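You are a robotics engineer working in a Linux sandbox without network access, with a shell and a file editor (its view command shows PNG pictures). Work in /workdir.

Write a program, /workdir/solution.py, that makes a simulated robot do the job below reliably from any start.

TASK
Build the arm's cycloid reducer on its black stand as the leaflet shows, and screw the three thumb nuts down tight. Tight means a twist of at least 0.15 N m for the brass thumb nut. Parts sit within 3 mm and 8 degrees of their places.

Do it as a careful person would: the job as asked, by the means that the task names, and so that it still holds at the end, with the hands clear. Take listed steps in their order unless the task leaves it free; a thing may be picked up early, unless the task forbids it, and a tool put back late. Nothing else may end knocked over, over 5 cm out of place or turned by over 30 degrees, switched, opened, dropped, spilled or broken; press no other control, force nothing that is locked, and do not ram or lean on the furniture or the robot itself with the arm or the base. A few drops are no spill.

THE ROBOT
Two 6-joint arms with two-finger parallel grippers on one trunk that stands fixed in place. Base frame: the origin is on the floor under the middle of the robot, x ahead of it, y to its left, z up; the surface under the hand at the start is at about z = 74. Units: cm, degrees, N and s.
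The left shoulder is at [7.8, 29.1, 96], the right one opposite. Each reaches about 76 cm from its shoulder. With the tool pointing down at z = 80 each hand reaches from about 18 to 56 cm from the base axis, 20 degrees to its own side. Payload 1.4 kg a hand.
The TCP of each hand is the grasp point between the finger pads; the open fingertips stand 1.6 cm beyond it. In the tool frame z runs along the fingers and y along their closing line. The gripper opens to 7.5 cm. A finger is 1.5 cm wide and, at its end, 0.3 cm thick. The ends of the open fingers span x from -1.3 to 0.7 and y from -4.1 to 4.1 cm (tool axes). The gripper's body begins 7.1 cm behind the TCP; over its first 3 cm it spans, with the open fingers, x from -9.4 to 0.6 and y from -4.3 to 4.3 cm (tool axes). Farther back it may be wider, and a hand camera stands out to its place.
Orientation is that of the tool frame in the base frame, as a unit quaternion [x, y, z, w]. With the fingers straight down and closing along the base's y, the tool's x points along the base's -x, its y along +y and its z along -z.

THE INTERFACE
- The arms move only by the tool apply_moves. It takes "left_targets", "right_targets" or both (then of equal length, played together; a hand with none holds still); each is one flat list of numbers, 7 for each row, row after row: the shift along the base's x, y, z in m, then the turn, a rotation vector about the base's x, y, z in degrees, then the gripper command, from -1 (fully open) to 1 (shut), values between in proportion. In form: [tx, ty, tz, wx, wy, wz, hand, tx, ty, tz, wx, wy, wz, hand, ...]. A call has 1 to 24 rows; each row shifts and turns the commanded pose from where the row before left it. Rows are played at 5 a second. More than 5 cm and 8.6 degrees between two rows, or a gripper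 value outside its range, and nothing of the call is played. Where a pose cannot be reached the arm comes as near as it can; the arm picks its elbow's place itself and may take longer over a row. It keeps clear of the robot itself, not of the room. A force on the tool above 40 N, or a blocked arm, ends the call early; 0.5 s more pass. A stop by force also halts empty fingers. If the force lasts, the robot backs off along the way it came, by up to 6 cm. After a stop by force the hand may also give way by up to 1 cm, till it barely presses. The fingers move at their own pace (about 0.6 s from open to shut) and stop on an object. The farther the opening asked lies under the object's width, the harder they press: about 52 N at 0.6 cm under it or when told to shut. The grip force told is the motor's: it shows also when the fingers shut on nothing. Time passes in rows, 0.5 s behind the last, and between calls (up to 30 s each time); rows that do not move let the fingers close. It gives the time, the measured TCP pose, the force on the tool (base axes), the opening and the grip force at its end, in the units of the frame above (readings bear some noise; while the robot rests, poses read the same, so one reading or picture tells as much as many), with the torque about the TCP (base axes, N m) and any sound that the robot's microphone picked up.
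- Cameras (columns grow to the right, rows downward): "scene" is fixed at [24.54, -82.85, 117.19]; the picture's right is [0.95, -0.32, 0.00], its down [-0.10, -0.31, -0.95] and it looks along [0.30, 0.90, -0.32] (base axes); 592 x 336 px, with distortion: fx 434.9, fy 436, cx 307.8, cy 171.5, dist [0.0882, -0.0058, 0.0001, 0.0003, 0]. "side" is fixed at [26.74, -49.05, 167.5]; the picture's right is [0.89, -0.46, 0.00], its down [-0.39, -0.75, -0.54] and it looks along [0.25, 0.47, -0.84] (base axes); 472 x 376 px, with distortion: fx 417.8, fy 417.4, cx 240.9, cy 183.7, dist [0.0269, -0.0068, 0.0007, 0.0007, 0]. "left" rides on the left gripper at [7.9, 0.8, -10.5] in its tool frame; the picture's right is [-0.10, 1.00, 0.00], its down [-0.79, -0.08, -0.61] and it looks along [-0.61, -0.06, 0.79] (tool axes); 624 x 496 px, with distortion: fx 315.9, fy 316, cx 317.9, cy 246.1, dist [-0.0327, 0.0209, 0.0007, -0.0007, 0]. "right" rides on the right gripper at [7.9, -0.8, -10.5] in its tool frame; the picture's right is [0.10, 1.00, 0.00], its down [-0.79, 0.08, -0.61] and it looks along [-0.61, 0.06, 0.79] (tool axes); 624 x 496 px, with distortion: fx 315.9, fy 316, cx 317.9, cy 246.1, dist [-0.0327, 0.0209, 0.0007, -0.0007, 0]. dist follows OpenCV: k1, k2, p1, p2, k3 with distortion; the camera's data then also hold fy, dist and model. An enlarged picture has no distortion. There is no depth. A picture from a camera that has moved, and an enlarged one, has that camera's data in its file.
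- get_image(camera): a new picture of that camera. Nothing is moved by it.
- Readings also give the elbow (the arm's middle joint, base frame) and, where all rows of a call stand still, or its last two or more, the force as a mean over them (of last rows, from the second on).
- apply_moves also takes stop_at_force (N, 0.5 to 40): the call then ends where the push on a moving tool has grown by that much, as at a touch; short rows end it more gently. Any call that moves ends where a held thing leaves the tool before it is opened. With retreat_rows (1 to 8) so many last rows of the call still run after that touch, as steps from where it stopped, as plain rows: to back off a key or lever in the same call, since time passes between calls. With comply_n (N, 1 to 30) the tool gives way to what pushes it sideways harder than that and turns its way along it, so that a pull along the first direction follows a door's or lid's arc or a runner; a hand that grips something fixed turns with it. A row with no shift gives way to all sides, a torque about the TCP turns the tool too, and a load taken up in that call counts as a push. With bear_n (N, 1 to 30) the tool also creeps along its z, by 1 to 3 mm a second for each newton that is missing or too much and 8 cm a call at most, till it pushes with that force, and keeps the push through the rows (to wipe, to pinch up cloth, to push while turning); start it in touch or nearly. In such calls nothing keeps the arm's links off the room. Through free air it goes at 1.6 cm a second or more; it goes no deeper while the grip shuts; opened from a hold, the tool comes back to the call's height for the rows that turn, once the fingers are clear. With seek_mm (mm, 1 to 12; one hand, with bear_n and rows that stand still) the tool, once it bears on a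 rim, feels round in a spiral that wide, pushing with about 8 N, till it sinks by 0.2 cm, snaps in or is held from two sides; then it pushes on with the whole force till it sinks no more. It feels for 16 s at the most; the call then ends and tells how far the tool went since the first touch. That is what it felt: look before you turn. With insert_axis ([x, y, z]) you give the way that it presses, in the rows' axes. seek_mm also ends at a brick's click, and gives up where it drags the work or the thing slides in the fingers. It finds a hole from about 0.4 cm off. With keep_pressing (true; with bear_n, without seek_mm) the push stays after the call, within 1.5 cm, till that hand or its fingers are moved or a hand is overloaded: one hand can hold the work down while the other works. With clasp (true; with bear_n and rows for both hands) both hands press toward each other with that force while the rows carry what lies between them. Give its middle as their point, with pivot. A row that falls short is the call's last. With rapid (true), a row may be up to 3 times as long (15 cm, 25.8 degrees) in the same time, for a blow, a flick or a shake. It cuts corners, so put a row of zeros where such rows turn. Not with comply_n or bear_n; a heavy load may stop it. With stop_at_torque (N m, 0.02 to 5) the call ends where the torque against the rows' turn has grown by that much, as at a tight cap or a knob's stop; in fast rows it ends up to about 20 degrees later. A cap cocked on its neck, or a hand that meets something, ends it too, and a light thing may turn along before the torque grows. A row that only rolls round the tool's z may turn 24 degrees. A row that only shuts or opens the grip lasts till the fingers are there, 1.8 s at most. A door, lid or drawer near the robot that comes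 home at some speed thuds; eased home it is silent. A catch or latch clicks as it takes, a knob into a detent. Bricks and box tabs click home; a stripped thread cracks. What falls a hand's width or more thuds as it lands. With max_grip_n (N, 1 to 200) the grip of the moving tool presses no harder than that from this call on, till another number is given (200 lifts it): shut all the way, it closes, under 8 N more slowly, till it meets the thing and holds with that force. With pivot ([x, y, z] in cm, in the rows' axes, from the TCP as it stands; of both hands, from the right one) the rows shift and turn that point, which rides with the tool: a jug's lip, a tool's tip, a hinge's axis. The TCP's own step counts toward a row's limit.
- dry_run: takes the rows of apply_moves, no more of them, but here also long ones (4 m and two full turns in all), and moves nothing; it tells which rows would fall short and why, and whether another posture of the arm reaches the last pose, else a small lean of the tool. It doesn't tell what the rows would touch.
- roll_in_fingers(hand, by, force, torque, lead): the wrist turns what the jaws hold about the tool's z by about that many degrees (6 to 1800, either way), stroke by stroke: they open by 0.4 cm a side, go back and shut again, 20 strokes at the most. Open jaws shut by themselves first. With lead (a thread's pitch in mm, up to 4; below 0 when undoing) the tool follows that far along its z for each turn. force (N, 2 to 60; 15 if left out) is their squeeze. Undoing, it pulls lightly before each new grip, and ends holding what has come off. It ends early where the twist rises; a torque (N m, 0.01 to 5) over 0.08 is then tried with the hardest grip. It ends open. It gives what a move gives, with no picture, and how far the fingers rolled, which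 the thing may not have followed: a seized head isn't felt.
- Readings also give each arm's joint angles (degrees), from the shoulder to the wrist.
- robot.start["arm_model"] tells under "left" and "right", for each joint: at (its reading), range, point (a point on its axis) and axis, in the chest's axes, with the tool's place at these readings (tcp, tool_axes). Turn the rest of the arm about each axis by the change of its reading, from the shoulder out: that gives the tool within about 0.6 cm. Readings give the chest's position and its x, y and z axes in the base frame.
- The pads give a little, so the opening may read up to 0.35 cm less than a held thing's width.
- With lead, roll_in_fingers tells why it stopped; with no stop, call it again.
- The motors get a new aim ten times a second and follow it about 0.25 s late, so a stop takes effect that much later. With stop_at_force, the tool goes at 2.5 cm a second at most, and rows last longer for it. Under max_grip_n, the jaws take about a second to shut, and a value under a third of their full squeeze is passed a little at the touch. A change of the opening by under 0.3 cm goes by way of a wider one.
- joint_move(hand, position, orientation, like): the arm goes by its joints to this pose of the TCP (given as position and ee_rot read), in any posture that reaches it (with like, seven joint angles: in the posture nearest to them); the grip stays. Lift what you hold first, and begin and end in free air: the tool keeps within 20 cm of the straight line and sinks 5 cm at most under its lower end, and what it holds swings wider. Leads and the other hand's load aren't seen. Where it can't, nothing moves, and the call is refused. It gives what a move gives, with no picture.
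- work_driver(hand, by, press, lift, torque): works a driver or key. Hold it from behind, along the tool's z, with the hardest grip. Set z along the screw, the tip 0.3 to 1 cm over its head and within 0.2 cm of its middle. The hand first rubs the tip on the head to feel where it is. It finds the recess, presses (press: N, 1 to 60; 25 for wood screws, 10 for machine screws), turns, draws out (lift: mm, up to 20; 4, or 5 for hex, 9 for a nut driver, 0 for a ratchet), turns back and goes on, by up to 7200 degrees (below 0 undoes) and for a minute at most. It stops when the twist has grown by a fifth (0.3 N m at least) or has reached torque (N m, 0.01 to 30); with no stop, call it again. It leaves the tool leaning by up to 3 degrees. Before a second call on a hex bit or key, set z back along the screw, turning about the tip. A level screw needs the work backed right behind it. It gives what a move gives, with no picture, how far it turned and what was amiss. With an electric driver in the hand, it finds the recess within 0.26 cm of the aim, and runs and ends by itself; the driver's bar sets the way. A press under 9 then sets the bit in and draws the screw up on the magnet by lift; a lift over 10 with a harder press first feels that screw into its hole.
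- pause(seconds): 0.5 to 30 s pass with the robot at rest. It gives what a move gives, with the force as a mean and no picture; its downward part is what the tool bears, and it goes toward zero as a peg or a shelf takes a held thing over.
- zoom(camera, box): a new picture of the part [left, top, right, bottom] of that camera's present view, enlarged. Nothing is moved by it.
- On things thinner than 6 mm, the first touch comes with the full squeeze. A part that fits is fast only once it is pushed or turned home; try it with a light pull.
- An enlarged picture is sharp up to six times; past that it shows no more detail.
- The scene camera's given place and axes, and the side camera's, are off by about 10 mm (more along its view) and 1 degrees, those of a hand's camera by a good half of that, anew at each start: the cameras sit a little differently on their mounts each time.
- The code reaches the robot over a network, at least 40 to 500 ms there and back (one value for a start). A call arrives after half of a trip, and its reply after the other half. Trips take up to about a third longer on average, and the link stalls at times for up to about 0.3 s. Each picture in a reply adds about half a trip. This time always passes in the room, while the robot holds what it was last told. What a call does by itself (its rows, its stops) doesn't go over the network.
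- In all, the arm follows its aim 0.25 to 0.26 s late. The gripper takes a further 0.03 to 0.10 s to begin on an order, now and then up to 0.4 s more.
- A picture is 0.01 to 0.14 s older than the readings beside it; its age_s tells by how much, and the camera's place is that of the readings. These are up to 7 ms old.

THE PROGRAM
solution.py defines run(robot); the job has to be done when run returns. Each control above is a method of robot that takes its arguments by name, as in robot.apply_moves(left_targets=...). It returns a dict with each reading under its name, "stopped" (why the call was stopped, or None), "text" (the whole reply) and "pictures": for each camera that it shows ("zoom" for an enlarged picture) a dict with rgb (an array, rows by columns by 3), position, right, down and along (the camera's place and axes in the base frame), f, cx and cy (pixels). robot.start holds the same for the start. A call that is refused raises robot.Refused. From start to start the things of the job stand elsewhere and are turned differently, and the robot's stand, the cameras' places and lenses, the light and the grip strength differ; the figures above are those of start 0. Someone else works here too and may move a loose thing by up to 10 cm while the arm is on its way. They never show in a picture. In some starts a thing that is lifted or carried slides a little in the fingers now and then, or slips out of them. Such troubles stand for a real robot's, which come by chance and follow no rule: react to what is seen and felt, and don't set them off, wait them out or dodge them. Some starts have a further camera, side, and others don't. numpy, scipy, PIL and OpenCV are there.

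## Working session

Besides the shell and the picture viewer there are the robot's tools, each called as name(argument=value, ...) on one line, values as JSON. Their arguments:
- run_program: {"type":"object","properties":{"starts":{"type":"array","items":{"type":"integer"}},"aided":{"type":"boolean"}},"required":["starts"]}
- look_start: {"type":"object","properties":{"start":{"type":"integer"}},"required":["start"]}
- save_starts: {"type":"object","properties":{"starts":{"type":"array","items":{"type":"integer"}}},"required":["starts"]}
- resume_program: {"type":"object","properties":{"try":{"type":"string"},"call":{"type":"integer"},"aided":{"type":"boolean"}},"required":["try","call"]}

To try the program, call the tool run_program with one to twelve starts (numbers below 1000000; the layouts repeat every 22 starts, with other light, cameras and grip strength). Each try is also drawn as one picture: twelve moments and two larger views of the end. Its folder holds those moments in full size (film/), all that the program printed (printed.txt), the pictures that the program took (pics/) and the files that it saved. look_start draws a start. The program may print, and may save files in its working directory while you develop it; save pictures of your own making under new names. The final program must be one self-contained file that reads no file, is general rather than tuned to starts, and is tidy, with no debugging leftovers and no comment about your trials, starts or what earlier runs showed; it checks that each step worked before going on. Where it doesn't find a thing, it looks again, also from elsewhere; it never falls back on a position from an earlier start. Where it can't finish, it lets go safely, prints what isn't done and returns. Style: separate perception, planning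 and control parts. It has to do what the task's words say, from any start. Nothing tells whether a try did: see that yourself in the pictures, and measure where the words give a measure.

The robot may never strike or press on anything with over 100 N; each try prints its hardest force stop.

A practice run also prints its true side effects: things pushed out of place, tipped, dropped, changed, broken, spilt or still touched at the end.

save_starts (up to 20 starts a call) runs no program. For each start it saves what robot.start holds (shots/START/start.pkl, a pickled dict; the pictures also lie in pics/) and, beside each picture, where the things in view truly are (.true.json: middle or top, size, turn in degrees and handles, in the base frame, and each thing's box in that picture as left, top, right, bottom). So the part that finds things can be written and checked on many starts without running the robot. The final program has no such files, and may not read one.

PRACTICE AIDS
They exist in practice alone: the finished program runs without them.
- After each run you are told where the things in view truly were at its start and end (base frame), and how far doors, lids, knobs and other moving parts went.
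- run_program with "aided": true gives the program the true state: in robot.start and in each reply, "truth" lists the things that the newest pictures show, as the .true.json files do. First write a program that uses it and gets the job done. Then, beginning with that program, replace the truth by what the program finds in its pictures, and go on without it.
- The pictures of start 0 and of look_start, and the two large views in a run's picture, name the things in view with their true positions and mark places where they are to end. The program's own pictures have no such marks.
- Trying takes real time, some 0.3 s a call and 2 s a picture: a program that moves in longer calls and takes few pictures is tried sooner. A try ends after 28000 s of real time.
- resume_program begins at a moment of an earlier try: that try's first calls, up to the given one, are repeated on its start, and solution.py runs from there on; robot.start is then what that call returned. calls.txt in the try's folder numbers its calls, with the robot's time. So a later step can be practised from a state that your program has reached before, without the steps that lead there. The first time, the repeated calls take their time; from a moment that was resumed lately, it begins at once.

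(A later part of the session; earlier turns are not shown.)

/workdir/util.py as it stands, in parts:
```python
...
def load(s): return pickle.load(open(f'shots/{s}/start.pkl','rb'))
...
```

View /workdir/v/z0.png

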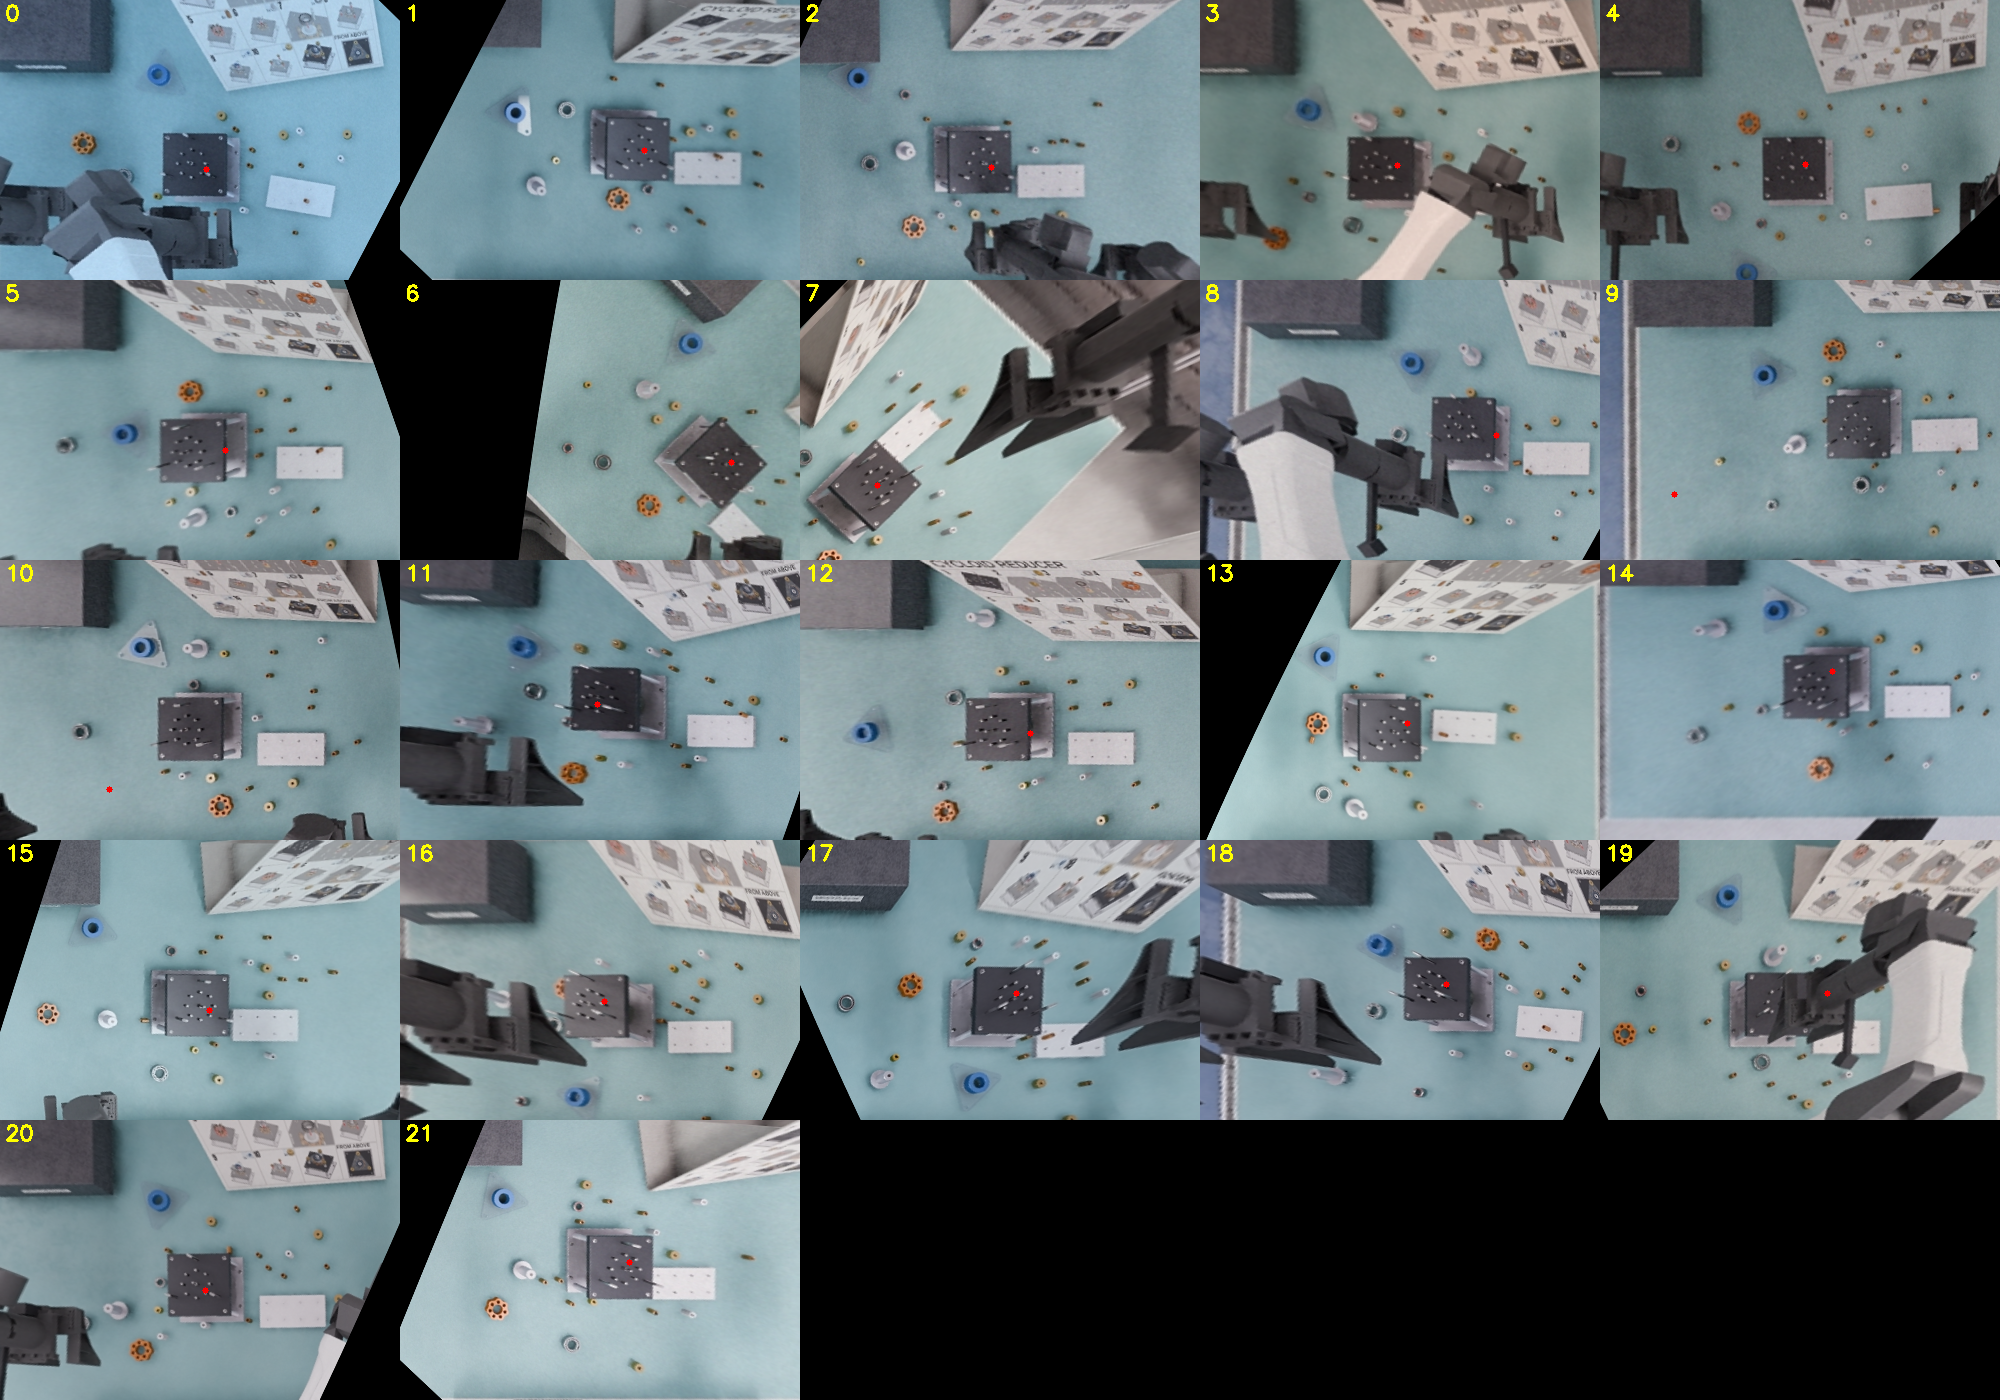

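```bash
cd /workdir; cat > devlib.py <<'E'
import numpy as np, time, os, pickle
from scipy.spatial.transform import Rotation as Rot
DOWN=np.diag([-1.,1,-1])
def ori(yaw,tilt=0,roll=0):
    return Rot.from_euler('z',yaw,degrees=True).as_matrix()@Rot.from_euler('y',-tilt,degrees=True).as_matrix()@DOWN@Rot.from_euler('z',roll,degrees=True).as_matrix()
class Rec:
    """records every call"""
    def __init__(s,robot):
        s._r=robot; s.start=robot.start; s.Refused=robot.Refused; s._f=open('log.pkl','wb'); s.n=0
        s._log('start',{},robot.start,0)
    def _log(s,name,kw,r,dt):
        r=dict(r); r['pictures']={c:{k:v for k,v in p.items() if k!='rgb'} for c,p in r.get('pictures',{}).items()}
        pickle.dump((name,kw,r,dt),s._f); s._f.flush()
    def __getattr__(s,name):
        f=getattr(s._r,name)
        def g(**kw):
            t=time.time(); r=f(**kw); s.n+=1; s._log(name,kw,r,time.time()-t); return r
        return g
class Drv:
    def __init__(s,robot):
        s.robot=robot; s.r=robot.start
        s.p={h:np.array(s.r[h+'_position']) for h in ('left','right')}
        s.R={h:Rot.from_quat(s.r[h+'_ee_rot']).as_matrix() for h in ('left','right')}
        s.g={'left':-1,'right':-1}
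    def go(s,T,hold=0,n=None,**kw):
        dw={h:(np.array(p)-s.p[h],Rot.from_matrix(R@s.R[h].T).as_rotvec(degrees=True)) for h,(p,R) in T.items()}
        n=n or max(int(max(np.linalg.norm(d)/4,np.linalg.norm(w)/8))+1 for d,w in dw.values())
        a={h+'_targets':[float(x) for x in [*(d/n/100),*(w/n),s.g[h]]*n+[0,0,0,0,0,0,s.g[h]]*hold] for h,(d,w) in dw.items()}
        s.r=s.robot.apply_moves(**a,**kw)
        for h,(p,R) in T.items(): s.p[h]=np.array(p,float); s.R[h]=R
        return s.r
    def err(s,h):
        return np.round(np.array(s.r[h+'_position'])-s.p[h],2), np.round(Rot.from_matrix(Rot.from_quat(s.r[h+'_ee_rot']).as_matrix()@s.R[h].T).as_rotvec(degrees=True),1)
    def zoom(s,c,cx,cy,k):
        return s.robot.zoom(camera=c,box=[cx-312/k,cy-248/k,cx+312/k,cy+248/k])
E
cat >> util.py <<'E'
def loadrun(run,rgb=True):
    import os
    if not os.path.isdir(run): run=sorted(glob.glob(f'/workdir/runs/{run}*'))[0]
    L=[]
    with open(run+'/log.pkl','rb') as f:
        while True:
            try: L.append(pickle.load(f))
            except EOFError: break
    fs=sorted(glob.glob(run+'/pics/*.png'),key=lambda f:int(os.path.basename(f).split('_')[0]))
    n0=len(L[0][2]['pictures']); first=fs[:n0]; fs=fs[n0:]
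    for c,p in L[0][2]['pictures'].items(): p['file']=[f for f in first if f.endswith(c+'.png')][0]
    k=0
    for name,kw,r,dt in L[1:]:
        for c,p in r['pictures'].items():
            p['file']=fs[k] if k<len(fs) else None; k+=1
    if rgb:
        for name,kw,r,dt in L:
            for c,p in r['pictures'].items():
                if p['file']: p['rgb']=cv2.imread(p['file'])[...,::-1].copy()
    return L
E
cat > solution.py <<'E'
import sys; sys.path.insert(0,'/workdir')
from devlib import *
def run(robot):
    t0=time.time(); print(time.ctime())
    robot=Rec(robot); D=Drv(robot)
    R=ori(0,25)
    P={'left':np.array([54,30,86.]),'right':np.array([46,-30,86.])}
    def show(tag):
        print(tag,D.r['time'],*[ (np.round(np.array(D.r[h+'_position'])-P[h],2).tolist(),D.err(h)[1].tolist(),D.r[h+'_force']) for h in P])
    def to(d,**k):
        D.go({h:(P[h]+d,R) for h in P},**k); show(str(d))
    to([0,0,0])
    for i in range(2):
        D.r=robot.pause(seconds=1); show('pause')
    to([0,0,0]);to([0,0,0])
    for ax in range(3):
        for v in [.1,.2,.3,.4,.6,.8,1.0,.9,.8,.7,.6,.4,.2,0]:
            d=[0,0,0];d[ax]=v;to(d)
    print(time.ctime(),time.time()-t0)
E
```

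```text
(no output)
```

run_program(starts=[0,22])

```text
start 0: the program ran to its end; ended at 46 s after 47 calls; force stops 0; side effects: none; picture: runs/005_start0/film.png
truly, at the start (base frame, cm): eccentric cam middle [41.4, 19.0, 74.5], turned 7.0 degrees; small red bearing middle [26.5, -0.8, 74.5], turned 127.0 degrees; lobed disc middle [55.3, 38.6, 74.5], turned -25.0 degrees; bronze roller middle [33.9, 9.0, 74.9], turned 54.0 degrees; bronze roller middle [49.7, -18.8, 74.9], turned -14.0 degrees; bronze roller middle [49.5, -5.4, 74.9], turned -179.0 degrees; bronze roller middle [32.0, -17.4, 74.9], turned -54.0 degrees; bronze roller middle [53.7, -6.0, 74.9], turned -45.0 degrees; bronze roller middle [40.2, -20.6, 75.9], turned -166.0 degrees; bronze roller middle [36.8, 3.1, 74.9], turned 52.0 degrees; bronze roller middle [59.0, -1.7, 74.9], turned -89.0 degrees; output flange middle [35.5, 20.1, 76.1], turned 113.0 degrees; large black bearing middle [46.6, 27.7, 74.5], turned -23.0 degrees; reducer cover middle [72.4, 19.7, 75.0], turned 25.0 degrees; white spacer middle [51.5, -29.3, 74.9], turned -133.0 degrees; white spacer middle [58.6, -18.6, 74.9], turned 95.0 degrees
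truly, at the end (base frame, cm): eccentric cam middle [41.4, 19.0, 74.5], turned 7.0 degrees; small red bearing middle [26.5, -0.8, 74.5], turned 127.0 degrees; lobed disc middle [55.3, 38.6, 74.5], turned -25.0 degrees; bronze roller middle [33.9, 9.0, 74.9], turned 54.0 degrees; bronze roller middle [49.7, -18.8, 74.9], turned -14.0 degrees; bronze roller middle [49.5, -5.4, 74.9], turned -179.0 degrees; bronze roller middle [32.0, -17.4, 74.9], turned -54.0 degrees; bronze roller middle [53.7, -6.0, 74.9], turned -45.0 degrees; bronze roller middle [40.2, -20.6, 75.9], turned -166.0 degrees; bronze roller middle [36.8, 3.1, 74.9], turned 52.0 degrees; bronze roller middle [59.0, -1.7, 74.9], turned -89.0 degrees; output flange middle [35.5, 20.1, 76.1], turned 113.0 degrees; large black bearing middle [46.6, 27.7, 74.5], turned -23.0 degrees; reducer cover middle [72.4, 19.7, 75.0], turned 25.0 degrees; white spacer middle [51.5, -29.3, 74.9], turned -133.0 degrees; white spacer middle [58.6, -18.6, 74.9], turned 95.0 degrees
 [4.1, -0.4, -0.7])
[0, 0.6, 0] 30.7 ([-0.2, 0.76, -0.5], [0.1, 0.8, 0.2], [-0.6, -0.2, -0.4]) ([-0.03, 0.59, -0.23], [-0.1, 0.6, -0.1], [2.2, -0.1, -0.3])
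[0, 0.4, 0] 31.6 ([-0.2, 0.67, -0.51], [0.1, 0.8, 0.2], [0.6, 1.4, -1.2]) ([-0.02, 0.51, -0.14], [-0.1, 0.5, -0.1], [3.8, 0.8, -0.5])
[0, 0.2, 0] 32.5 ([-0.2, 0.38, -0.48], [-0.1, 0.8, -0.0], [1.2, 0.5, -0.5]) ([-0.02, 0.32, -0.13], [-0.2, 0.5, -0.3], [3.3, 0.6, -0.2])
[0, 0, 0] 33.4 ([-0.19, 0.19, -0.48], [-0.1, 0.8, -0.0], [0.6, 0.3, -0.3]) ([-0.09, 0.11, -0.19], [-0.2, 0.6, -0.3], [3.1, 0.5, -1.7])
[0, 0, 0.1] 34.3 ([-0.18, 0.19, -0.47], [-0.1, 0.8, -0.0], [0.3, 0.7, -1.5]) ([-0.09, 0.09, -0.19], [-0.2, 0.6, -0.3], [2.3, 0.6, -1.3])
[0, 0, 0.2] 35.2 ([-0.18, 0.18, -0.45], [-0.1, 0.8, -0.0], [0.9, 0.4, -1.9]) ([-0.09, 0.09, -0.18], [-0.2, 0.6, -0.3], [1.9, 0.6, -0.5])
[0, 0, 0.3] 36.2 ([-0.18, 0.1, -0.45], [-0.2, 0.8, -0.0], [1.8, 0.5, -1.6]) ([-0.09, 0.09, -0.18], [-0.2, 0.6, -0.3], [2.3, 0.7, -1.4])
[0, 0, 0.4] 37.1 ([-0.19, 0.09, -0.41], [-0.2, 0.8, -0.0], [0.9, 0.1, -1.2]) ([-0.11, 0.08, -0.14], [-0.2, 0.6, -0.3], [1.9, 0.1, -1.8])
[0, 0, 0.6] 38.0 ([-0.32, 0.08, -0.29], [-0.2, 1.0, -0.0], [2.1, 0.6, -3.2]) ([-0.24, 0.09, -0.12], [-0.2, 0.9, -0.3], [-2.5, -0.2, -2.3])
[0, 0, 0.8] 38.9 ([-0.25, 0.08, -0.1], [-0.2, 1.0, -0.0], [-0.1, 0.1, -2.1]) ([-0.3, 0.06, -0.01], [-0.2, 1.0, -0.3], [-0.5, 0.2, -2.0])
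[0, 0, 1.0] 39.9 ([-0.29, 0.07, 0.0], [-0.2, 1.0, -0.0], [1.5, 0.7, -2.1]) ([-0.28, 0.04, 0.18], [-0.2, 1.0, -0.3], [-0.2, 1.3, -1.8])
[0, 0, 0.9] 40.8 ([-0.27, 0.1, 0.08], [-0.2, 0.9, -0.0], [2.3, 0.3, -1.8]) ([-0.27, 0.04, 0.18], [-0.2, 1.0, -0.3], [-0.3, 0.5, -1.9])
[0, 0, 0.8] 41.7 ([-0.27, 0.09, 0.08], [-0.2, 0.9, -0.0], [0.7, 0.7, -1.5]) ([-0.27, 0.04, 0.2], [-0.2, 0.9, -0.3], [2.6, 1.1, -1.9])
[0, 0, 0.7] 42.6 ([-0.27, 0.09, 0.08], [-0.2, 0.9, -0.0], [1.0, -0.2, -1.1]) ([-0.26, 0.06, 0.19], [-0.2, 1.0, -0.3], [-0.6, 0.8, -1.2])
[0, 0, 0.6] 43.5 ([-0.27, 0.09, 0.08], [-0.2, 0.9, -0.0], [2.6, 0.6, -1.8]) ([-0.26, 0.06, 0.19], [-0.2, 0.9, -0.3], [0.8, 0.1, -0.9])
[0, 0, 0.4] 44.5 ([-0.21, 0.11, 0.06], [-0.2, 0.8, -0.0], [0.1, 0.6, -1.0]) ([-0.19, 0.08, 0.21], [-0.2, 0.8, -0.3], [1.2, 0.4, 0.0])
[0, 0, 0.2] 45.4 ([-0.06, 0.07, 0.08], [-0.2, 0.4, -0.0], [3.8, 0.3, 1.0]) ([0.05, 0.07, 0.25], [-0.2, 0.2, -0.3], [1.1, 0.5, 0.3])
[0, 0, 0] 46.3 ([-0.1, 0.06, -0.07], [-0.2, 0.3, -0.0], [5.3, -0.2, 0.3]) ([0.13, 0.06, 0.24], [-0.2, 0.0, -0.3], [2.0, 1.1, 1.4])
Tue Dec 22 22:32:09 2026 53.28654932975769

start 22: the program ran to its end; ended at 53 s after 47 calls; force stops 0; side effects: none; picture: runs/005_start22/film.png
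truly, at the start (base frame, cm): eccentric cam middle [41.4, 19.0, 74.5], turned 7.0 degrees; small red bearing middle [26.5, -0.8, 74.5], turned 127.0 degrees; lobed disc middle [55.3, 38.6, 74.5], turned -25.0 degrees; bronze roller middle [33.9, 9.0, 74.9], turned 54.0 degrees; bronze roller middle [49.7, -18.8, 74.9], turned -14.0 degrees; bronze roller middle [49.5, -5.4, 74.9], turned -179.0 degrees; bronze roller middle [32.0, -17.4, 74.9], turned -54.0 degrees; bronze roller middle [53.7, -6.0, 74.9], turned -45.0 degrees; bronze roller middle [40.2, -20.6, 75.9], turned -166.0 degrees; bronze roller middle [36.8, 3.1, 74.9], turned 52.0 degrees; bronze roller middle [59.0, -1.7, 74.9], turned -89.0 degrees; output flange middle [35.5, 20.1, 76.1], turned 113.0 degrees; large black bearing middle [46.6, 27.7, 74.5], turned -23.0 degrees; reducer cover middle [72.4, 19.7, 75.0], turned 25.0 degrees; white spacer middle [51.5, -29.3, 74.9], turned -133.0 degrees; white spacer middle [58.6, -18.6, 74.9], turned 95.0 degrees
truly, at the end (base frame, cm): eccentric cam middle [41.4, 19.0, 74.5], turned 7.0 degrees; small red bearing middle [26.5, -0.8, 74.5], turned 127.0 degrees; lobed disc middle [55.3, 38.6, 74.5], turned -25.0 degrees; bronze roller middle [33.9, 9.0, 74.9], turned 54.0 degrees; bronze roller middle [49.7, -18.8, 74.9], turned -14.0 degrees; bronze roller middle [49.5, -5.4, 74.9], turned -179.0 degrees; bronze roller middle [32.0, -17.4, 74.9], turned -54.0 degrees; bronze roller middle [53.7, -6.0, 74.9], turned -45.0 degrees; bronze roller middle [40.2, -20.6, 75.9], turned -166.0 degrees; bronze roller middle [36.8, 3.1, 74.9], turned 52.0 degrees; bronze roller middle [59.0, -1.7, 74.9], turned -89.0 degrees; output flange middle [35.5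, 20.1, 76.1], turned 113.0 degrees; large black bearing middle [46.6, 27.7, 74.5], turned -23.0 degrees; reducer cover middle [72.4, 19.7, 75.0], turned 25.0 degrees; white spacer middle [51.5, -29.3, 74.9], turned -133.0 degrees; white spacer middle [58.6, -18.6, 74.9], turned 95.0 degrees
3], [0.1, 0.5, 0.1], [2.7, 0.4, -0.1])
[0, 0.6, 0] 34.6 ([-0.14, 0.73, -0.43], [0.2, 0.8, 0.0], [4.6, 0.7, 0.0]) ([-0.04, 0.72, -0.33], [0.1, 0.5, 0.0], [2.8, 0.2, 0.0])
[0, 0.4, 0] 35.6 ([-0.14, 0.65, -0.43], [0.2, 0.8, 0.0], [3.1, -0.7, -0.3]) ([-0.04, 0.58, -0.34], [0.1, 0.5, 0.0], [2.6, 0.0, -0.8])
[0, 0.2, 0] 36.7 ([-0.14, 0.51, -0.43], [0.0, 0.8, -0.1], [1.8, 0.5, 0.3]) ([-0.04, 0.4, -0.34], [0.0, 0.5, -0.1], [4.4, 0.9, 0.2])
[0, 0, 0] 37.7 ([-0.11, 0.22, -0.43], [0.0, 0.8, -0.2], [4.5, 0.0, -0.7]) ([-0.03, 0.15, -0.37], [-0.1, 0.5, -0.1], [0.5, 0.3, -0.3])
[0, 0, 0.1] 38.8 ([-0.11, 0.16, -0.39], [0.0, 0.8, -0.2], [5.7, 1.3, -0.6]) ([-0.03, 0.15, -0.36], [-0.1, 0.5, -0.1], [1.9, 0.6, -0.9])
[0, 0, 0.2] 39.8 ([-0.1, 0.16, -0.4], [0.0, 0.8, -0.2], [2.5, -0.1, -0.4]) ([-0.02, 0.18, -0.3], [-0.1, 0.5, -0.1], [3.1, 1.9, 0.2])
[0, 0, 0.3] 40.9 ([-0.1, 0.15, -0.38], [0.0, 0.8, -0.2], [1.7, 0.9, -0.5]) ([-0.04, 0.18, -0.24], [-0.1, 0.4, -0.1], [1.4, 0.8, -0.7])
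[0, 0, 0.4] 41.9 ([-0.09, 0.15, -0.34], [0.0, 0.6, -0.2], [2.5, 0.3, -1.7]) ([-0.06, 0.17, -0.19], [-0.1, 0.4, -0.1], [1.6, 0.5, -0.9])
[0, 0, 0.6] 43.0 ([-0.16, 0.22, -0.31], [0.1, 0.8, -0.3], [-1.2, 0.1, -3.8]) ([-0.14, 0.14, -0.08], [-0.1, 0.5, -0.1], [-0.9, 0.7, -2.8])
[0, 0, 0.8] 44.0 ([-0.21, 0.16, -0.23], [0.1, 0.9, -0.3], [1.4, 0.3, -2.0]) ([-0.28, 0.12, -0.09], [-0.1, 0.9, -0.1], [-0.8, 0.9, -2.8])
[0, 0, 1.0] 45.0 ([-0.31, 0.14, -0.02], [0.0, 1.0, -0.2], [0.0, 0.2, -3.0]) ([-0.27, 0.18, 0.09], [-0.2, 0.8, -0.0], [2.0, 0.1, -2.5])
[0, 0, 0.9] 46.1 ([-0.31, 0.12, -0.03], [0.0, 1.0, -0.2], [-0.8, 0.9, -2.1]) ([-0.26, 0.14, 0.09], [-0.1, 0.8, -0.1], [0.6, -0.1, -2.5])
[0, 0, 0.8] 47.2 ([-0.3, 0.12, -0.02], [0.0, 1.0, -0.2], [-0.1, 0.5, -1.8]) ([-0.25, 0.11, 0.11], [-0.1, 0.8, -0.1], [0.4, 0.5, -1.6])
[0, 0, 0.7] 48.2 ([-0.3, 0.11, -0.01], [0.0, 1.0, -0.2], [0.3, 0.7, -1.9]) ([-0.24, 0.11, 0.12], [-0.1, 0.8, -0.1], [1.7, 0.5, -1.3])
[0, 0, 0.6] 49.2 ([-0.29, 0.11, -0.01], [0.0, 1.0, -0.2], [0.4, 0.0, -2.2]) ([-0.24, 0.1, 0.11], [-0.1, 0.8, -0.1], [1.0, -0.4, -0.6])
[0, 0, 0.4] 50.3 ([-0.26, 0.13, -0.01], [-0.0, 0.9, -0.4], [4.5, 0.9, 0.5]) ([-0.16, 0.1, 0.12], [-0.1, 0.6, -0.1], [2.4, -0.4, 1.0])
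[0, 0, 0.2] 51.3 ([-0.05, 0.13, 0.05], [0.1, 0.4, -0.3], [2.5, 0.4, 0.9]) ([-0.02, 0.08, 0.17], [-0.1, 0.2, -0.1], [1.9, 0.6, 0.4])
[0, 0, 0] 52.4 ([0.03, 0.13, 0.06], [0.0, 0.2, -0.2], [4.5, 0.7, -0.1]) ([0.1, 0.09, 0.13], [-0.1, -0.1, -0.1], [1.5, -0.4, 2.7])
Tue Dec 22 22:32:18 2026 61.72100853919983
```

```bash
cd /workdir; head -34 runs/005_start0/printed.txt; head -1 runs/005_start22/printed.txt
```

```text
Tue Dec 22 22:31:16 2026
[0, 0, 0] 2.6 ([-0.5, 0.06, 0.34], [0.0, 0.4, 0.4], [0.5, -0.8, 0.3]) ([-0.04, 0.11, 0.69], [-0.4, -0.3, -0.3], [3.0, 1.4, 1.6])
pause 4.3 ([-0.44, 0.07, 0.34], [0.1, 0.3, 0.2], [-3.2, -0.7, 0.6]) ([0.02, 0.14, 0.67], [-0.4, -0.5, -0.3], [-0.1, 0.0, 2.4])
pause 6.0 ([-0.44, 0.08, 0.34], [0.0, 0.3, 0.4], [-3.3, -0.7, 0.4]) ([0.01, 0.13, 0.66], [-0.4, -0.5, -0.3], [-0.6, 0.9, 1.6])
[0, 0, 0] 6.9 ([-0.43, 0.08, 0.34], [0.0, 0.3, 0.4], [-4.1, -1.6, 0.0]) ([0.01, 0.13, 0.65], [-0.4, -0.5, -0.3], [0.9, 0.3, 1.5])
[0, 0, 0] 7.8 ([-0.43, 0.09, 0.34], [0.0, 0.3, 0.4], [-3.6, -0.2, 0.2]) ([0.0, 0.12, 0.65], [-0.4, -0.5, -0.3], [-0.1, 1.2, 1.8])
[0.1, 0, 0] 8.7 ([-0.42, 0.03, 0.23], [0.1, 0.4, 0.2], [-8.6, -0.5, -0.9]) ([-0.01, 0.11, 0.61], [-0.4, -0.3, -0.3], [-2.4, 1.1, 1.0])
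[0.2, 0, 0] 9.6 ([-0.28, 0.04, 0.17], [0.1, 0.4, 0.2], [-5.3, 0.2, -1.2]) ([-0.07, 0.08, 0.35], [-0.4, 0.0, -0.3], [-1.7, 1.5, 0.4])
[0.3, 0, 0] 10.5 ([-0.08, 0.08, 0.2], [0.1, 0.2, 0.2], [-8.2, -1.7, 0.5]) ([-0.07, 0.1, 0.23], [-0.4, 0.2, -0.3], [-4.3, 0.6, 0.3])
[0.4, 0, 0] 11.4 ([0.13, 0.08, 0.27], [0.1, -0.1, 0.2], [-5.6, -1.1, -1.0]) ([-0.05, 0.1, 0.08], [-0.4, 0.4, -0.3], [-4.4, 0.4, 0.4])
[0.6, 0, 0] 12.5 ([0.37, 0.02, 0.31], [0.1, -0.3, 0.2], [-6.2, 0.0, -0.8]) ([0.24, 0.09, 0.15], [-0.3, 0.0, -0.3], [-4.3, 0.5, -0.3])
[0.8, 0, 0] 13.4 ([0.62, 0.08, 0.25], [0.1, -0.4, 0.2], [-6.2, 0.1, -1.5]) ([0.47, 0.09, 0.13], [-0.4, -0.1, -0.3], [-4.7, 0.5, -0.1])
[1.0, 0, 0] 14.3 ([0.93, 0.07, 0.28], [0.1, -0.5, 0.2], [-6.1, -0.5, -0.4]) ([0.77, 0.1, 0.16], [-0.4, -0.2, -0.3], [-5.0, 0.7, -0.6])
[0.9, 0, 0] 15.2 ([0.93, 0.03, 0.31], [0.1, -0.7, 0.2], [1.5, 0.0, 0.8]) ([0.78, 0.09, 0.17], [-0.4, -0.2, -0.3], [-3.5, 0.5, -0.2])
[0.8, 0, 0] 16.1 ([0.92, 0.04, 0.29], [0.1, -0.5, 0.2], [-1.7, -1.0, -0.7]) ([0.78, 0.06, 0.17], [-0.4, -0.2, -0.3], [-2.2, 0.9, 0.1])
[0.7, 0, 0] 17.0 ([0.91, 0.08, 0.3], [0.1, -0.5, 0.2], [5.2, -0.8, 0.7]) ([0.78, 0.09, 0.17], [-0.4, -0.2, -0.3], [-1.2, 0.1, 0.1])
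[0.6, 0, 0] 17.9 ([0.64, 0.03, 0.0], [0.1, 0.0, 0.2], [4.4, -0.8, 0.4]) ([0.76, 0.08, 0.18], [-0.4, -0.2, -0.3], [5.5, 0.3, 0.7])
[0.4, 0, 0] 18.8 ([0.41, 0.05, -0.21], [0.1, 0.4, 0.2], [4.6, 0.0, 0.2]) ([0.44, 0.05, -0.08], [-0.3, 0.3, -0.3], [4.7, 1.0, -0.8])
[0.2, 0, 0] 19.8 ([0.06, 0.08, -0.6], [0.1, 1.0, 0.2], [5.8, 0.1, -0.1]) ([0.2, 0.06, -0.32], [-0.4, 0.7, -0.3], [4.8, 0.1, -0.8])
[0, 0, 0] 20.7 ([-0.13, 0.03, -0.57], [0.1, 0.9, 0.2], [6.1, -0.9, 0.5]) ([0.06, 0.1, -0.24], [-0.4, 0.7, -0.3], [4.7, -0.4, 0.5])
[0, 0.1, 0] 21.6 ([-0.14, 0.09, -0.49], [0.1, 0.8, 0.2], [5.8, -0.7, 0.8]) ([0.02, 0.14, -0.29], [-0.3, 0.7, -0.2], [4.9, 0.4, 0.9])
[0, 0.2, 0] 22.4 ([-0.23, 0.12, -0.53], [0.0, 0.9, 0.4], [6.0, -0.8, 0.4]) ([0.02, 0.14, -0.26], [-0.3, 0.7, -0.2], [3.8, 0.5, -1.0])
[0, 0.3, 0] 23.4 ([-0.21, 0.17, -0.55], [-0.1, 0.9, 0.3], [4.3, -0.5, -0.4]) ([0.0, 0.16, -0.21], [-0.3, 0.6, -0.1], [0.0, 0.3, 0.2])
[0, 0.4, 0] 24.3 ([-0.21, 0.25, -0.53], [-0.1, 0.9, 0.3], [3.7, -0.4, -0.3]) ([-0.01, 0.23, -0.23], [-0.3, 0.6, -0.1], [2.8, 0.0, 0.0])
[0, 0.6, 0] 25.2 ([-0.22, 0.42, -0.54], [-0.1, 0.9, 0.3], [3.1, -0.9, -0.6]) ([0.01, 0.34, -0.23], [-0.2, 0.6, -0.0], [2.3, -0.6, -0.3])
[0, 0.8, 0] 26.1 ([-0.22, 0.7, -0.52], [0.0, 0.9, 0.4], [-1.9, -0.2, -1.2]) ([-0.02, 0.61, -0.21], [-0.1, 0.6, -0.0], [3.4, -0.3, -0.4])
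[0, 1.0, 0] 27.1 ([-0.22, 0.9, -0.53], [0.0, 0.9, 0.4], [0.9, -0.5, -0.9]) ([0.0, 0.73, -0.22], [-0.1, 0.6, -0.0], [3.3, -0.3, -0.7])
[0, 0.9, 0] 28.0 ([-0.22, 0.88, -0.53], [0.0, 0.9, 0.4], [-1.4, 0.4, -1.8]) ([-0.01, 0.74, -0.22], [-0.1, 0.6, 0.1], [2.4, 0.2, 0.1])
[0, 0.8, 0] 28.9 ([-0.21, 0.85, -0.5], [0.0, 0.8, 0.4], [1.0, -0.4, -0.8]) ([-0.01, 0.74, -0.22], [-0.1, 0.6, 0.1], [3.9, -1.0, -0.7])
[0, 0.7, 0] 29.8 ([-0.21, 0.82, -0.49], [0.0, 0.8, 0.4], [1.2, 1.1, -1.0]) ([-0.03, 0.68, -0.22], [-0.1, 0.6, -0.0], [4.1, -0.4, -0.7])
[0, 0.6, 0] 30.7 ([-0.2, 0.76, -0.5], [0.1, 0.8, 0.2], [-0.6, -0.2, -0.4]) ([-0.03, 0.59, -0.23], [-0.1, 0.6, -0.1], [2.2, -0.1, -0.3])
[0, 0.4, 0] 31.6 ([-0.2, 0.67, -0.51], [0.1, 0.8, 0.2], [0.6, 1.4, -1.2]) ([-0.02, 0.51, -0.14], [-0.1, 0.5, -0.1], [3.8, 0.8, -0.5])
[0, 0.2, 0] 32.5 ([-0.2, 0.38, -0.48], [-0.1, 0.8, -0.0], [1.2, 0.5, -0.5]) ([-0.02, 0.32, -0.13], [-0.2, 0.5, -0.3], [3.3, 0.6, -0.2])
[0, 0, 0] 33.4 ([-0.19, 0.19, -0.48], [-0.1, 0.8, -0.0], [0.6, 0.3, -0.3]) ([-0.09, 0.11, -0.19], [-0.2, 0.6, -0.3], [3.1, 0.5, -1.7])
Tue Dec 22 22:31:16 2026
```

```bash
cd /workdir; cat > solution.py <<'E'
import sys; sys.path.insert(0,'/workdir')
from devlib import *
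def run(robot):
    t0=time.time(); s0=time.ctime()
    robot=Rec(robot); D=Drv(robot)
    C=np.array([48.1,5.95,80])
    home={h:(D.p[h].copy(),D.R[h].copy()) for h in D.p}
    D.go({'left':([36,32,95],ori(0,10)),'right':([36,-32,95],ori(0,10))})
    for h,by in (('left',30),('right',-30)):
        az=np.degrees(np.arctan2(C[1]-by,C[0]-6))
        for g in (-1,0,0.6,1):
            D.g[h]=g; D.go({h:(D.p[h],D.R[h])}); D.zoom(h,312,270,1.6)
        D.g[h]=0.6
        for dy,t,roll,r,z,k in [(0,20,0,-2,12,2),(0,25,0,0,8,1.6),(0,40,0,-2,9,1.6),(30,30,0,0,9,1.6),(-30,30,0,0,9,1.6),(0,30,30,0,10,1.6),(0,30,-30,0,10,1.6),(0,10,0,-10,12,2.5),(0,45,0,-10,14,2)]:
            a=np.radians(az+dy)
            p=C+[r*np.cos(a),r*np.sin(a),z]; R=ori(az+dy,t,roll)
            D.go({h:(p,R)},hold=1)
            cam=p+R@[7.9,0.8 if h=='left' else -0.8,-10.5]
            s=1 if h=='left' else -1
            v=np.array([[-.1*s,1,0],[-.79,-.08*s,-.61],[-.61,-.06*s,.79]])@R.T@(C+[0,0,1]-cam)
            u=np.clip(v[:2]/v[2]*316+[318,246],[312/k,248/k],[624-312/k,496-248/k])
            D.zoom(h,u[0],u[1],k)
            if t==25:
                D.zoom(h,u[0],v[1]/v[2]*316+246,6)
                for e in (0.5,1,0.5,0,-0.5,0):
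                    D.go({h:(p+e*np.array([-np.sin(a),np.cos(a),0]),R)},hold=1); D.zoom(h,u[0],u[1],k)
        D.go({h:([36,by*1.1,95],ori(0,10))})
    print(s0,time.ctime(),time.time()-t0)
E
```

```text
(no output)
```

run_program(starts=[0,22,44,66,88,110])

```text
start 0: the program ran to its end; ended at 76 s after 81 calls; force stops 0; side effects: none; picture: runs/006_start0/film.png
truly, at the start (base frame, cm): eccentric cam middle [41.4, 19.0, 74.5], turned 7.0 degrees; small red bearing middle [26.5, -0.8, 74.5], turned 127.0 degrees; lobed disc middle [55.3, 38.6, 74.5], turned -25.0 degrees; bronze roller middle [33.9, 9.0, 74.9], turned 54.0 degrees; bronze roller middle [49.7, -18.8, 74.9], turned -14.0 degrees; bronze roller middle [49.5, -5.4, 74.9], turned -179.0 degrees; bronze roller middle [32.0, -17.4, 74.9], turned -54.0 degrees; bronze roller middle [53.7, -6.0, 74.9], turned -45.0 degrees; bronze roller middle [40.2, -20.6, 75.9], turned -166.0 degrees; bronze roller middle [36.8, 3.1, 74.9], turned 52.0 degrees; bronze roller middle [59.0, -1.7, 74.9], turned -89.0 degrees; output flange middle [35.5, 20.1, 76.1], turned 113.0 degrees; large black bearing middle [46.6, 27.7, 74.5], turned -23.0 degrees; reducer cover middle [72.4, 19.7, 75.0], turned 25.0 degrees; white spacer middle [51.5, -29.3, 74.9], turned -133.0 degrees; white spacer middle [58.6, -18.6, 74.9], turned 95.0 degrees
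truly, at the end (base frame, cm): eccentric cam middle [41.4, 19.0, 74.5], turned 7.0 degrees; small red bearing middle [26.5, -0.8, 74.5], turned 127.0 degrees; lobed disc middle [55.3, 38.6, 74.5], turned -25.0 degrees; bronze roller middle [33.9, 9.0, 74.9], turned 54.0 degrees; bronze roller middle [49.7, -18.8, 74.9], turned -14.0 degrees; bronze roller middle [49.5, -5.4, 74.9], turned -179.0 degrees; bronze roller middle [32.0, -17.4, 74.9], turned -54.0 degrees; bronze roller middle [53.7, -6.0, 74.9], turned -45.0 degrees; bronze roller middle [40.2, -20.6, 75.9], turned -166.0 degrees; bronze roller middle [36.8, 3.1, 74.9], turned 52.0 degrees; bronze roller middle [59.0, -1.7, 74.9], turned -89.0 degrees; output flange middle [35.5, 20.1, 76.1], turned 113.0 degrees; large black bearing middle [46.6, 27.7, 74.5], turned -23.0 degrees; reducer cover middle [72.4, 19.7, 75.0], turned 25.0 degrees; white spacer middle [51.5, -29.3, 74.9], turned -133.0 degrees; white spacer middle [58.6, -18.6, 74.9], turned 95.0 degrees
Tue Dec 22 22:33:41 2026 Tue Dec 22 22:35:44 2026 122.33652019500732

start 22: the program ran to its end; ended at 89 s after 81 calls; force stops 0; side effects: none; picture: runs/006_start22/film.png
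truly, at the start (base frame, cm): eccentric cam middle [41.4, 19.0, 74.5], turned 7.0 degrees; small red bearing middle [26.5, -0.8, 74.5], turned 127.0 degrees; lobed disc middle [55.3, 38.6, 74.5], turned -25.0 degrees; bronze roller middle [33.9, 9.0, 74.9], turned 54.0 degrees; bronze roller middle [49.7, -18.8, 74.9], turned -14.0 degrees; bronze roller middle [49.5, -5.4, 74.9], turned -179.0 degrees; bronze roller middle [32.0, -17.4, 74.9], turned -54.0 degrees; bronze roller middle [53.7, -6.0, 74.9], turned -45.0 degrees; bronze roller middle [40.2, -20.6, 75.9], turned -166.0 degrees; bronze roller middle [36.8, 3.1, 74.9], turned 52.0 degrees; bronze roller middle [59.0, -1.7, 74.9], turned -89.0 degrees; output flange middle [35.5, 20.1, 76.1], turned 113.0 degrees; large black bearing middle [46.6, 27.7, 74.5], turned -23.0 degrees; reducer cover middle [72.4, 19.7, 75.0], turned 25.0 degrees; white spacer middle [51.5, -29.3, 74.9], turned -133.0 degrees; white spacer middle [58.6, -18.6, 74.9], turned 95.0 degrees
truly, at the end (base frame, cm): eccentric cam middle [41.4, 19.0, 74.5], turned 7.0 degrees; small red bearing middle [26.5, -0.8, 74.5], turned 127.0 degrees; lobed disc middle [55.3, 38.6, 74.5], turned -25.0 degrees; bronze roller middle [33.9, 9.0, 74.9], turned 54.0 degrees; bronze roller middle [49.7, -18.8, 74.9], turned -14.0 degrees; bronze roller middle [49.5, -5.4, 74.9], turned -179.0 degrees; bronze roller middle [32.0, -17.4, 74.9], turned -54.0 degrees; bronze roller middle [53.7, -6.0, 74.9], turned -45.0 degrees; bronze roller middle [40.2, -20.6, 75.9], turned -166.0 degrees; bronze roller middle [36.8, 3.1, 74.9], turned 52.0 degrees; bronze roller middle [59.0, -1.7, 74.9], turned -89.0 degrees; output flange middle [35.5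, 20.1, 76.1], turned 113.0 degrees; large black bearing middle [46.6, 27.7, 74.5], turned -23.0 degrees; reducer cover middle [72.4, 19.7, 75.0], turned 25.0 degrees; white spacer middle [51.5, -29.3, 74.9], turned -133.0 degrees; white spacer middle [58.6, -18.6, 74.9], turned 95.0 degrees
Tue Dec 22 22:33:40 2026 Tue Dec 22 22:35:55 2026 134.92334079742432

start 44: the program ran to its end; ended at 89 s after 81 calls; force stops 0; side effects: none; picture: runs/006_start44/film.png
truly, at the start (base frame, cm): eccentric cam middle [41.4, 19.1, 74.5], turned 7.0 degrees; small red bearing middle [26.5, -0.8, 74.5], turned 127.0 degrees; lobed disc middle [55.2, 38.6, 74.5], turned -25.0 degrees; bronze roller middle [33.9, 9.0, 74.9], turned 54.0 degrees; bronze roller middle [49.7, -18.8, 74.9], turned -14.0 degrees; bronze roller middle [49.6, -5.4, 74.9], turned -179.0 degrees; bronze roller middle [32.0, -17.4, 74.9], turned -54.0 degrees; bronze roller middle [53.7, -6.0, 74.9], turned -45.0 degrees; bronze roller middle [40.2, -20.6, 75.9], turned -166.0 degrees; bronze roller middle [36.8, 3.1, 74.9], turned 52.0 degrees; bronze roller middle [59.0, -1.6, 74.9], turned -89.0 degrees; output flange middle [35.5, 20.1, 76.1], turned 113.0 degrees; large black bearing middle [46.6, 27.7, 74.5], turned -23.0 degrees; reducer cover middle [72.4, 19.7, 75.0], turned 25.0 degrees; white spacer middle [51.5, -29.3, 74.9], turned -133.0 degrees; white spacer middle [58.6, -18.6, 74.9], turned 95.0 degrees
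truly, at the end (base frame, cm): eccentric cam middle [41.4, 19.1, 74.5], turned 7.0 degrees; small red bearing middle [26.5, -0.8, 74.5], turned 127.0 degrees; lobed disc middle [55.2, 38.6, 74.5], turned -25.0 degrees; bronze roller middle [33.9, 9.0, 74.9], turned 54.0 degrees; bronze roller middle [49.7, -18.8, 74.9], turned -14.0 degrees; bronze roller middle [49.6, -5.4, 74.9], turned -179.0 degrees; bronze roller middle [32.0, -17.4, 74.9], turned -54.0 degrees; bronze roller middle [53.7, -6.0, 74.9], turned -45.0 degrees; bronze roller middle [40.2, -20.6, 75.9], turned -166.0 degrees; bronze roller middle [36.8, 3.1, 74.9], turned 52.0 degrees; bronze roller middle [59.0, -1.6, 74.9], turned -89.0 degrees; output flange middle [35.5, 20.1, 76.1], turned 113.0 degrees; large black bearing middle [46.6, 27.7, 74.5], turned -23.0 degrees; reducer cover middle [72.4, 19.7, 75.0], turned 25.0 degrees; white spacer middle [51.5, -29.3, 74.9], turned -133.0 degrees; white spacer middle [58.6, -18.6, 74.9], turned 95.0 degrees
Tue Dec 22 22:34:21 2026 Tue Dec 22 22:36:37 2026 136.01006889343262

start 66: the program ran to its end; ended at 68 s after 81 calls; force stops 0; side effects: none; picture: runs/006_start66/film.png
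truly, at the start (base frame, cm): eccentric cam middle [41.4, 19.0, 74.5], turned 7.0 degrees; small red bearing middle [26.5, -0.8, 74.5], turned 127.0 degrees; lobed disc middle [55.3, 38.6, 74.5], turned -25.0 degrees; bronze roller middle [33.9, 9.0, 74.9], turned 54.0 degrees; bronze roller middle [49.7, -18.8, 74.9], turned -14.0 degrees; bronze roller middle [49.5, -5.4, 74.9], turned -179.0 degrees; bronze roller middle [32.0, -17.4, 74.9], turned -54.0 degrees; bronze roller middle [53.7, -6.0, 74.9], turned -45.0 degrees; bronze roller middle [40.2, -20.6, 75.9], turned -166.0 degrees; bronze roller middle [36.8, 3.1, 74.9], turned 52.0 degrees; bronze roller middle [59.0, -1.7, 74.9], turned -89.0 degrees; output flange middle [35.5, 20.1, 76.1], turned 113.0 degrees; large black bearing middle [46.6, 27.7, 74.5], turned -23.0 degrees; reducer cover middle [72.4, 19.7, 75.0], turned 25.0 degrees; white spacer middle [51.5, -29.3, 74.9], turned -133.0 degrees; white spacer middle [58.6, -18.6, 74.9], turned 95.0 degrees
truly, at the end (base frame, cm): eccentric cam middle [41.4, 19.0, 74.5], turned 7.0 degrees; small red bearing middle [26.5, -0.8, 74.5], turned 127.0 degrees; lobed disc middle [55.3, 38.6, 74.5], turned -25.0 degrees; bronze roller middle [33.9, 9.0, 74.9], turned 54.0 degrees; bronze roller middle [49.7, -18.8, 74.9], turned -14.0 degrees; bronze roller middle [49.5, -5.4, 74.9], turned -179.0 degrees; bronze roller middle [32.0, -17.4, 74.9], turned -54.0 degrees; bronze roller middle [53.7, -6.0, 74.9], turned -45.0 degrees; bronze roller middle [40.2, -20.6, 75.9], turned -166.0 degrees; bronze roller middle [36.8, 3.1, 74.9], turned 52.0 degrees; bronze roller middle [59.0, -1.7, 74.9], turned -89.0 degrees; output flange middle [35.5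, 20.1, 76.1], turned 113.0 degrees; large black bearing middle [46.6, 27.7, 74.5], turned -23.0 degrees; reducer cover middle [72.4, 19.7, 75.0], turned 25.0 degrees; white spacer middle [51.5, -29.3, 74.9], turned -133.0 degrees; white spacer middle [58.6, -18.6, 74.9], turned 95.0 degrees
Tue Dec 22 22:34:22 2026 Tue Dec 22 22:36:15 2026 112.84661769866943

start 88: the program ran to its end; ended at 72 s after 81 calls; force stops 0; side effects: none; picture: runs/006_start88/film.png
truly, at the start (base frame, cm): eccentric cam middle [41.4, 19.1, 74.5], turned 7.0 degrees; small red bearing middle [26.5, -0.8, 74.5], turned 127.0 degrees; lobed disc middle [55.2, 38.6, 74.5], turned -25.0 degrees; bronze roller middle [33.9, 9.0, 74.9], turned 54.0 degrees; bronze roller middle [49.7, -18.8, 74.9], turned -14.0 degrees; bronze roller middle [49.6, -5.4, 74.9], turned -179.0 degrees; bronze roller middle [32.0, -17.4, 74.9], turned -54.0 degrees; bronze roller middle [53.7, -6.0, 74.9], turned -45.0 degrees; bronze roller middle [40.2, -20.6, 75.9], turned -166.0 degrees; bronze roller middle [36.8, 3.1, 74.9], turned 52.0 degrees; bronze roller middle [59.0, -1.6, 74.9], turned -89.0 degrees; output flange middle [35.5, 20.1, 76.1], turned 113.0 degrees; large black bearing middle [46.6, 27.7, 74.5], turned -23.0 degrees; reducer cover middle [72.4, 19.7, 75.0], turned 25.0 degrees; white spacer middle [51.5, -29.3, 74.9], turned -133.0 degrees; white spacer middle [58.6, -18.6, 74.9], turned 95.0 degrees
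truly, at the end (base frame, cm): eccentric cam middle [41.4, 19.1, 74.5], turned 7.0 degrees; small red bearing middle [26.5, -0.8, 74.5], turned 127.0 degrees; lobed disc middle [55.2, 38.6, 74.5], turned -25.0 degrees; bronze roller middle [33.9, 9.0, 74.9], turned 54.0 degrees; bronze roller middle [49.7, -18.8, 74.9], turned -14.0 degrees; bronze roller middle [49.6, -5.4, 74.9], turned -179.0 degrees; bronze roller middle [32.0, -17.4, 74.9], turned -54.0 degrees; bronze roller middle [53.7, -6.0, 74.9], turned -45.0 degrees; bronze roller middle [40.2, -20.6, 75.9], turned -166.0 degrees; bronze roller middle [36.8, 3.1, 74.9], turned 52.0 degrees; bronze roller middle [59.0, -1.6, 74.9], turned -89.0 degrees; output flange middle [35.5, 20.1, 76.1], turned 113.0 degrees; large black bearing middle [46.6, 27.7, 74.5], turned -23.0 degrees; reducer cover middle [72.4, 19.7, 75.0], turned 25.0 degrees; white spacer middle [51.5, -29.3, 74.9], turned -133.0 degrees; white spacer middle [58.6, -18.6, 74.9], turned 95.0 degrees
Tue Dec 22 22:33:40 2026 Tue Dec 22 22:35:37 2026 116.95627355575562

start 110: the program ran to its end; ended at 94 s after 81 calls; force stops 0; side effects: none; picture: runs/006_start110/film.png
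truly, at the start (base frame, cm): eccentric cam middle [41.4, 19.1, 74.5], turned 7.0 degrees; small red bearing middle [26.5, -0.8, 74.5], turned 127.0 degrees; lobed disc middle [55.2, 38.6, 74.5], turned -25.0 degrees; bronze roller middle [33.9, 9.0, 74.9], turned 54.0 degrees; bronze roller middle [49.7, -18.8, 74.9], turned -14.0 degrees; bronze roller middle [49.6, -5.4, 74.9], turned -179.0 degrees; bronze roller middle [32.0, -17.4, 74.9], turned -54.0 degrees; bronze roller middle [53.7, -6.0, 74.9], turned -45.0 degrees; bronze roller middle [40.2, -20.6, 75.9], turned -166.0 degrees; bronze roller middle [36.8, 3.1, 74.9], turned 52.0 degrees; bronze roller middle [59.0, -1.6, 74.9], turned -89.0 degrees; output flange middle [35.5, 20.1, 76.1], turned 113.0 degrees; large black bearing middle [46.6, 27.7, 74.5], turned -23.0 degrees; reducer cover middle [72.4, 19.7, 75.0], turned 25.0 degrees; white spacer middle [51.5, -29.3, 74.9], turned -133.0 degrees; white spacer middle [58.6, -18.6, 74.9], turned 95.0 degrees
truly, at the end (base frame, cm): eccentric cam middle [41.4, 19.1, 74.5], turned 7.0 degrees; small red bearing middle [26.5, -0.8, 74.5], turned 127.0 degrees; lobed disc middle [55.2, 38.6, 74.5], turned -25.0 degrees; bronze roller middle [33.9, 9.0, 74.9], turned 54.0 degrees; bronze roller middle [49.7, -18.8, 74.9], turned -14.0 degrees; bronze roller middle [49.6, -5.4, 74.9], turned -179.0 degrees; bronze roller middle [32.0, -17.4, 74.9], turned -54.0 degrees; bronze roller middle [53.7, -6.0, 74.9], turned -45.0 degrees; bronze roller middle [40.2, -20.6, 75.9], turned -166.0 degrees; bronze roller middle [36.8, 3.1, 74.9], turned 52.0 degrees; bronze roller middle [59.0, -1.6, 74.9], turned -89.0 degrees; output flange middle [35.5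, 20.1, 76.1], turned 113.0 degrees; large black bearing middle [46.6, 27.7, 74.5], turned -23.0 degrees; reducer cover middle [72.4, 19.7, 75.0], turned 25.0 degrees; white spacer middle [51.5, -29.3, 74.9], turned -133.0 degrees; white spacer middle [58.6, -18.6, 74.9], turned 95.0 degrees
Tue Dec 22 22:33:41 2026 Tue Dec 22 22:36:03 2026 141.86414647102356
```

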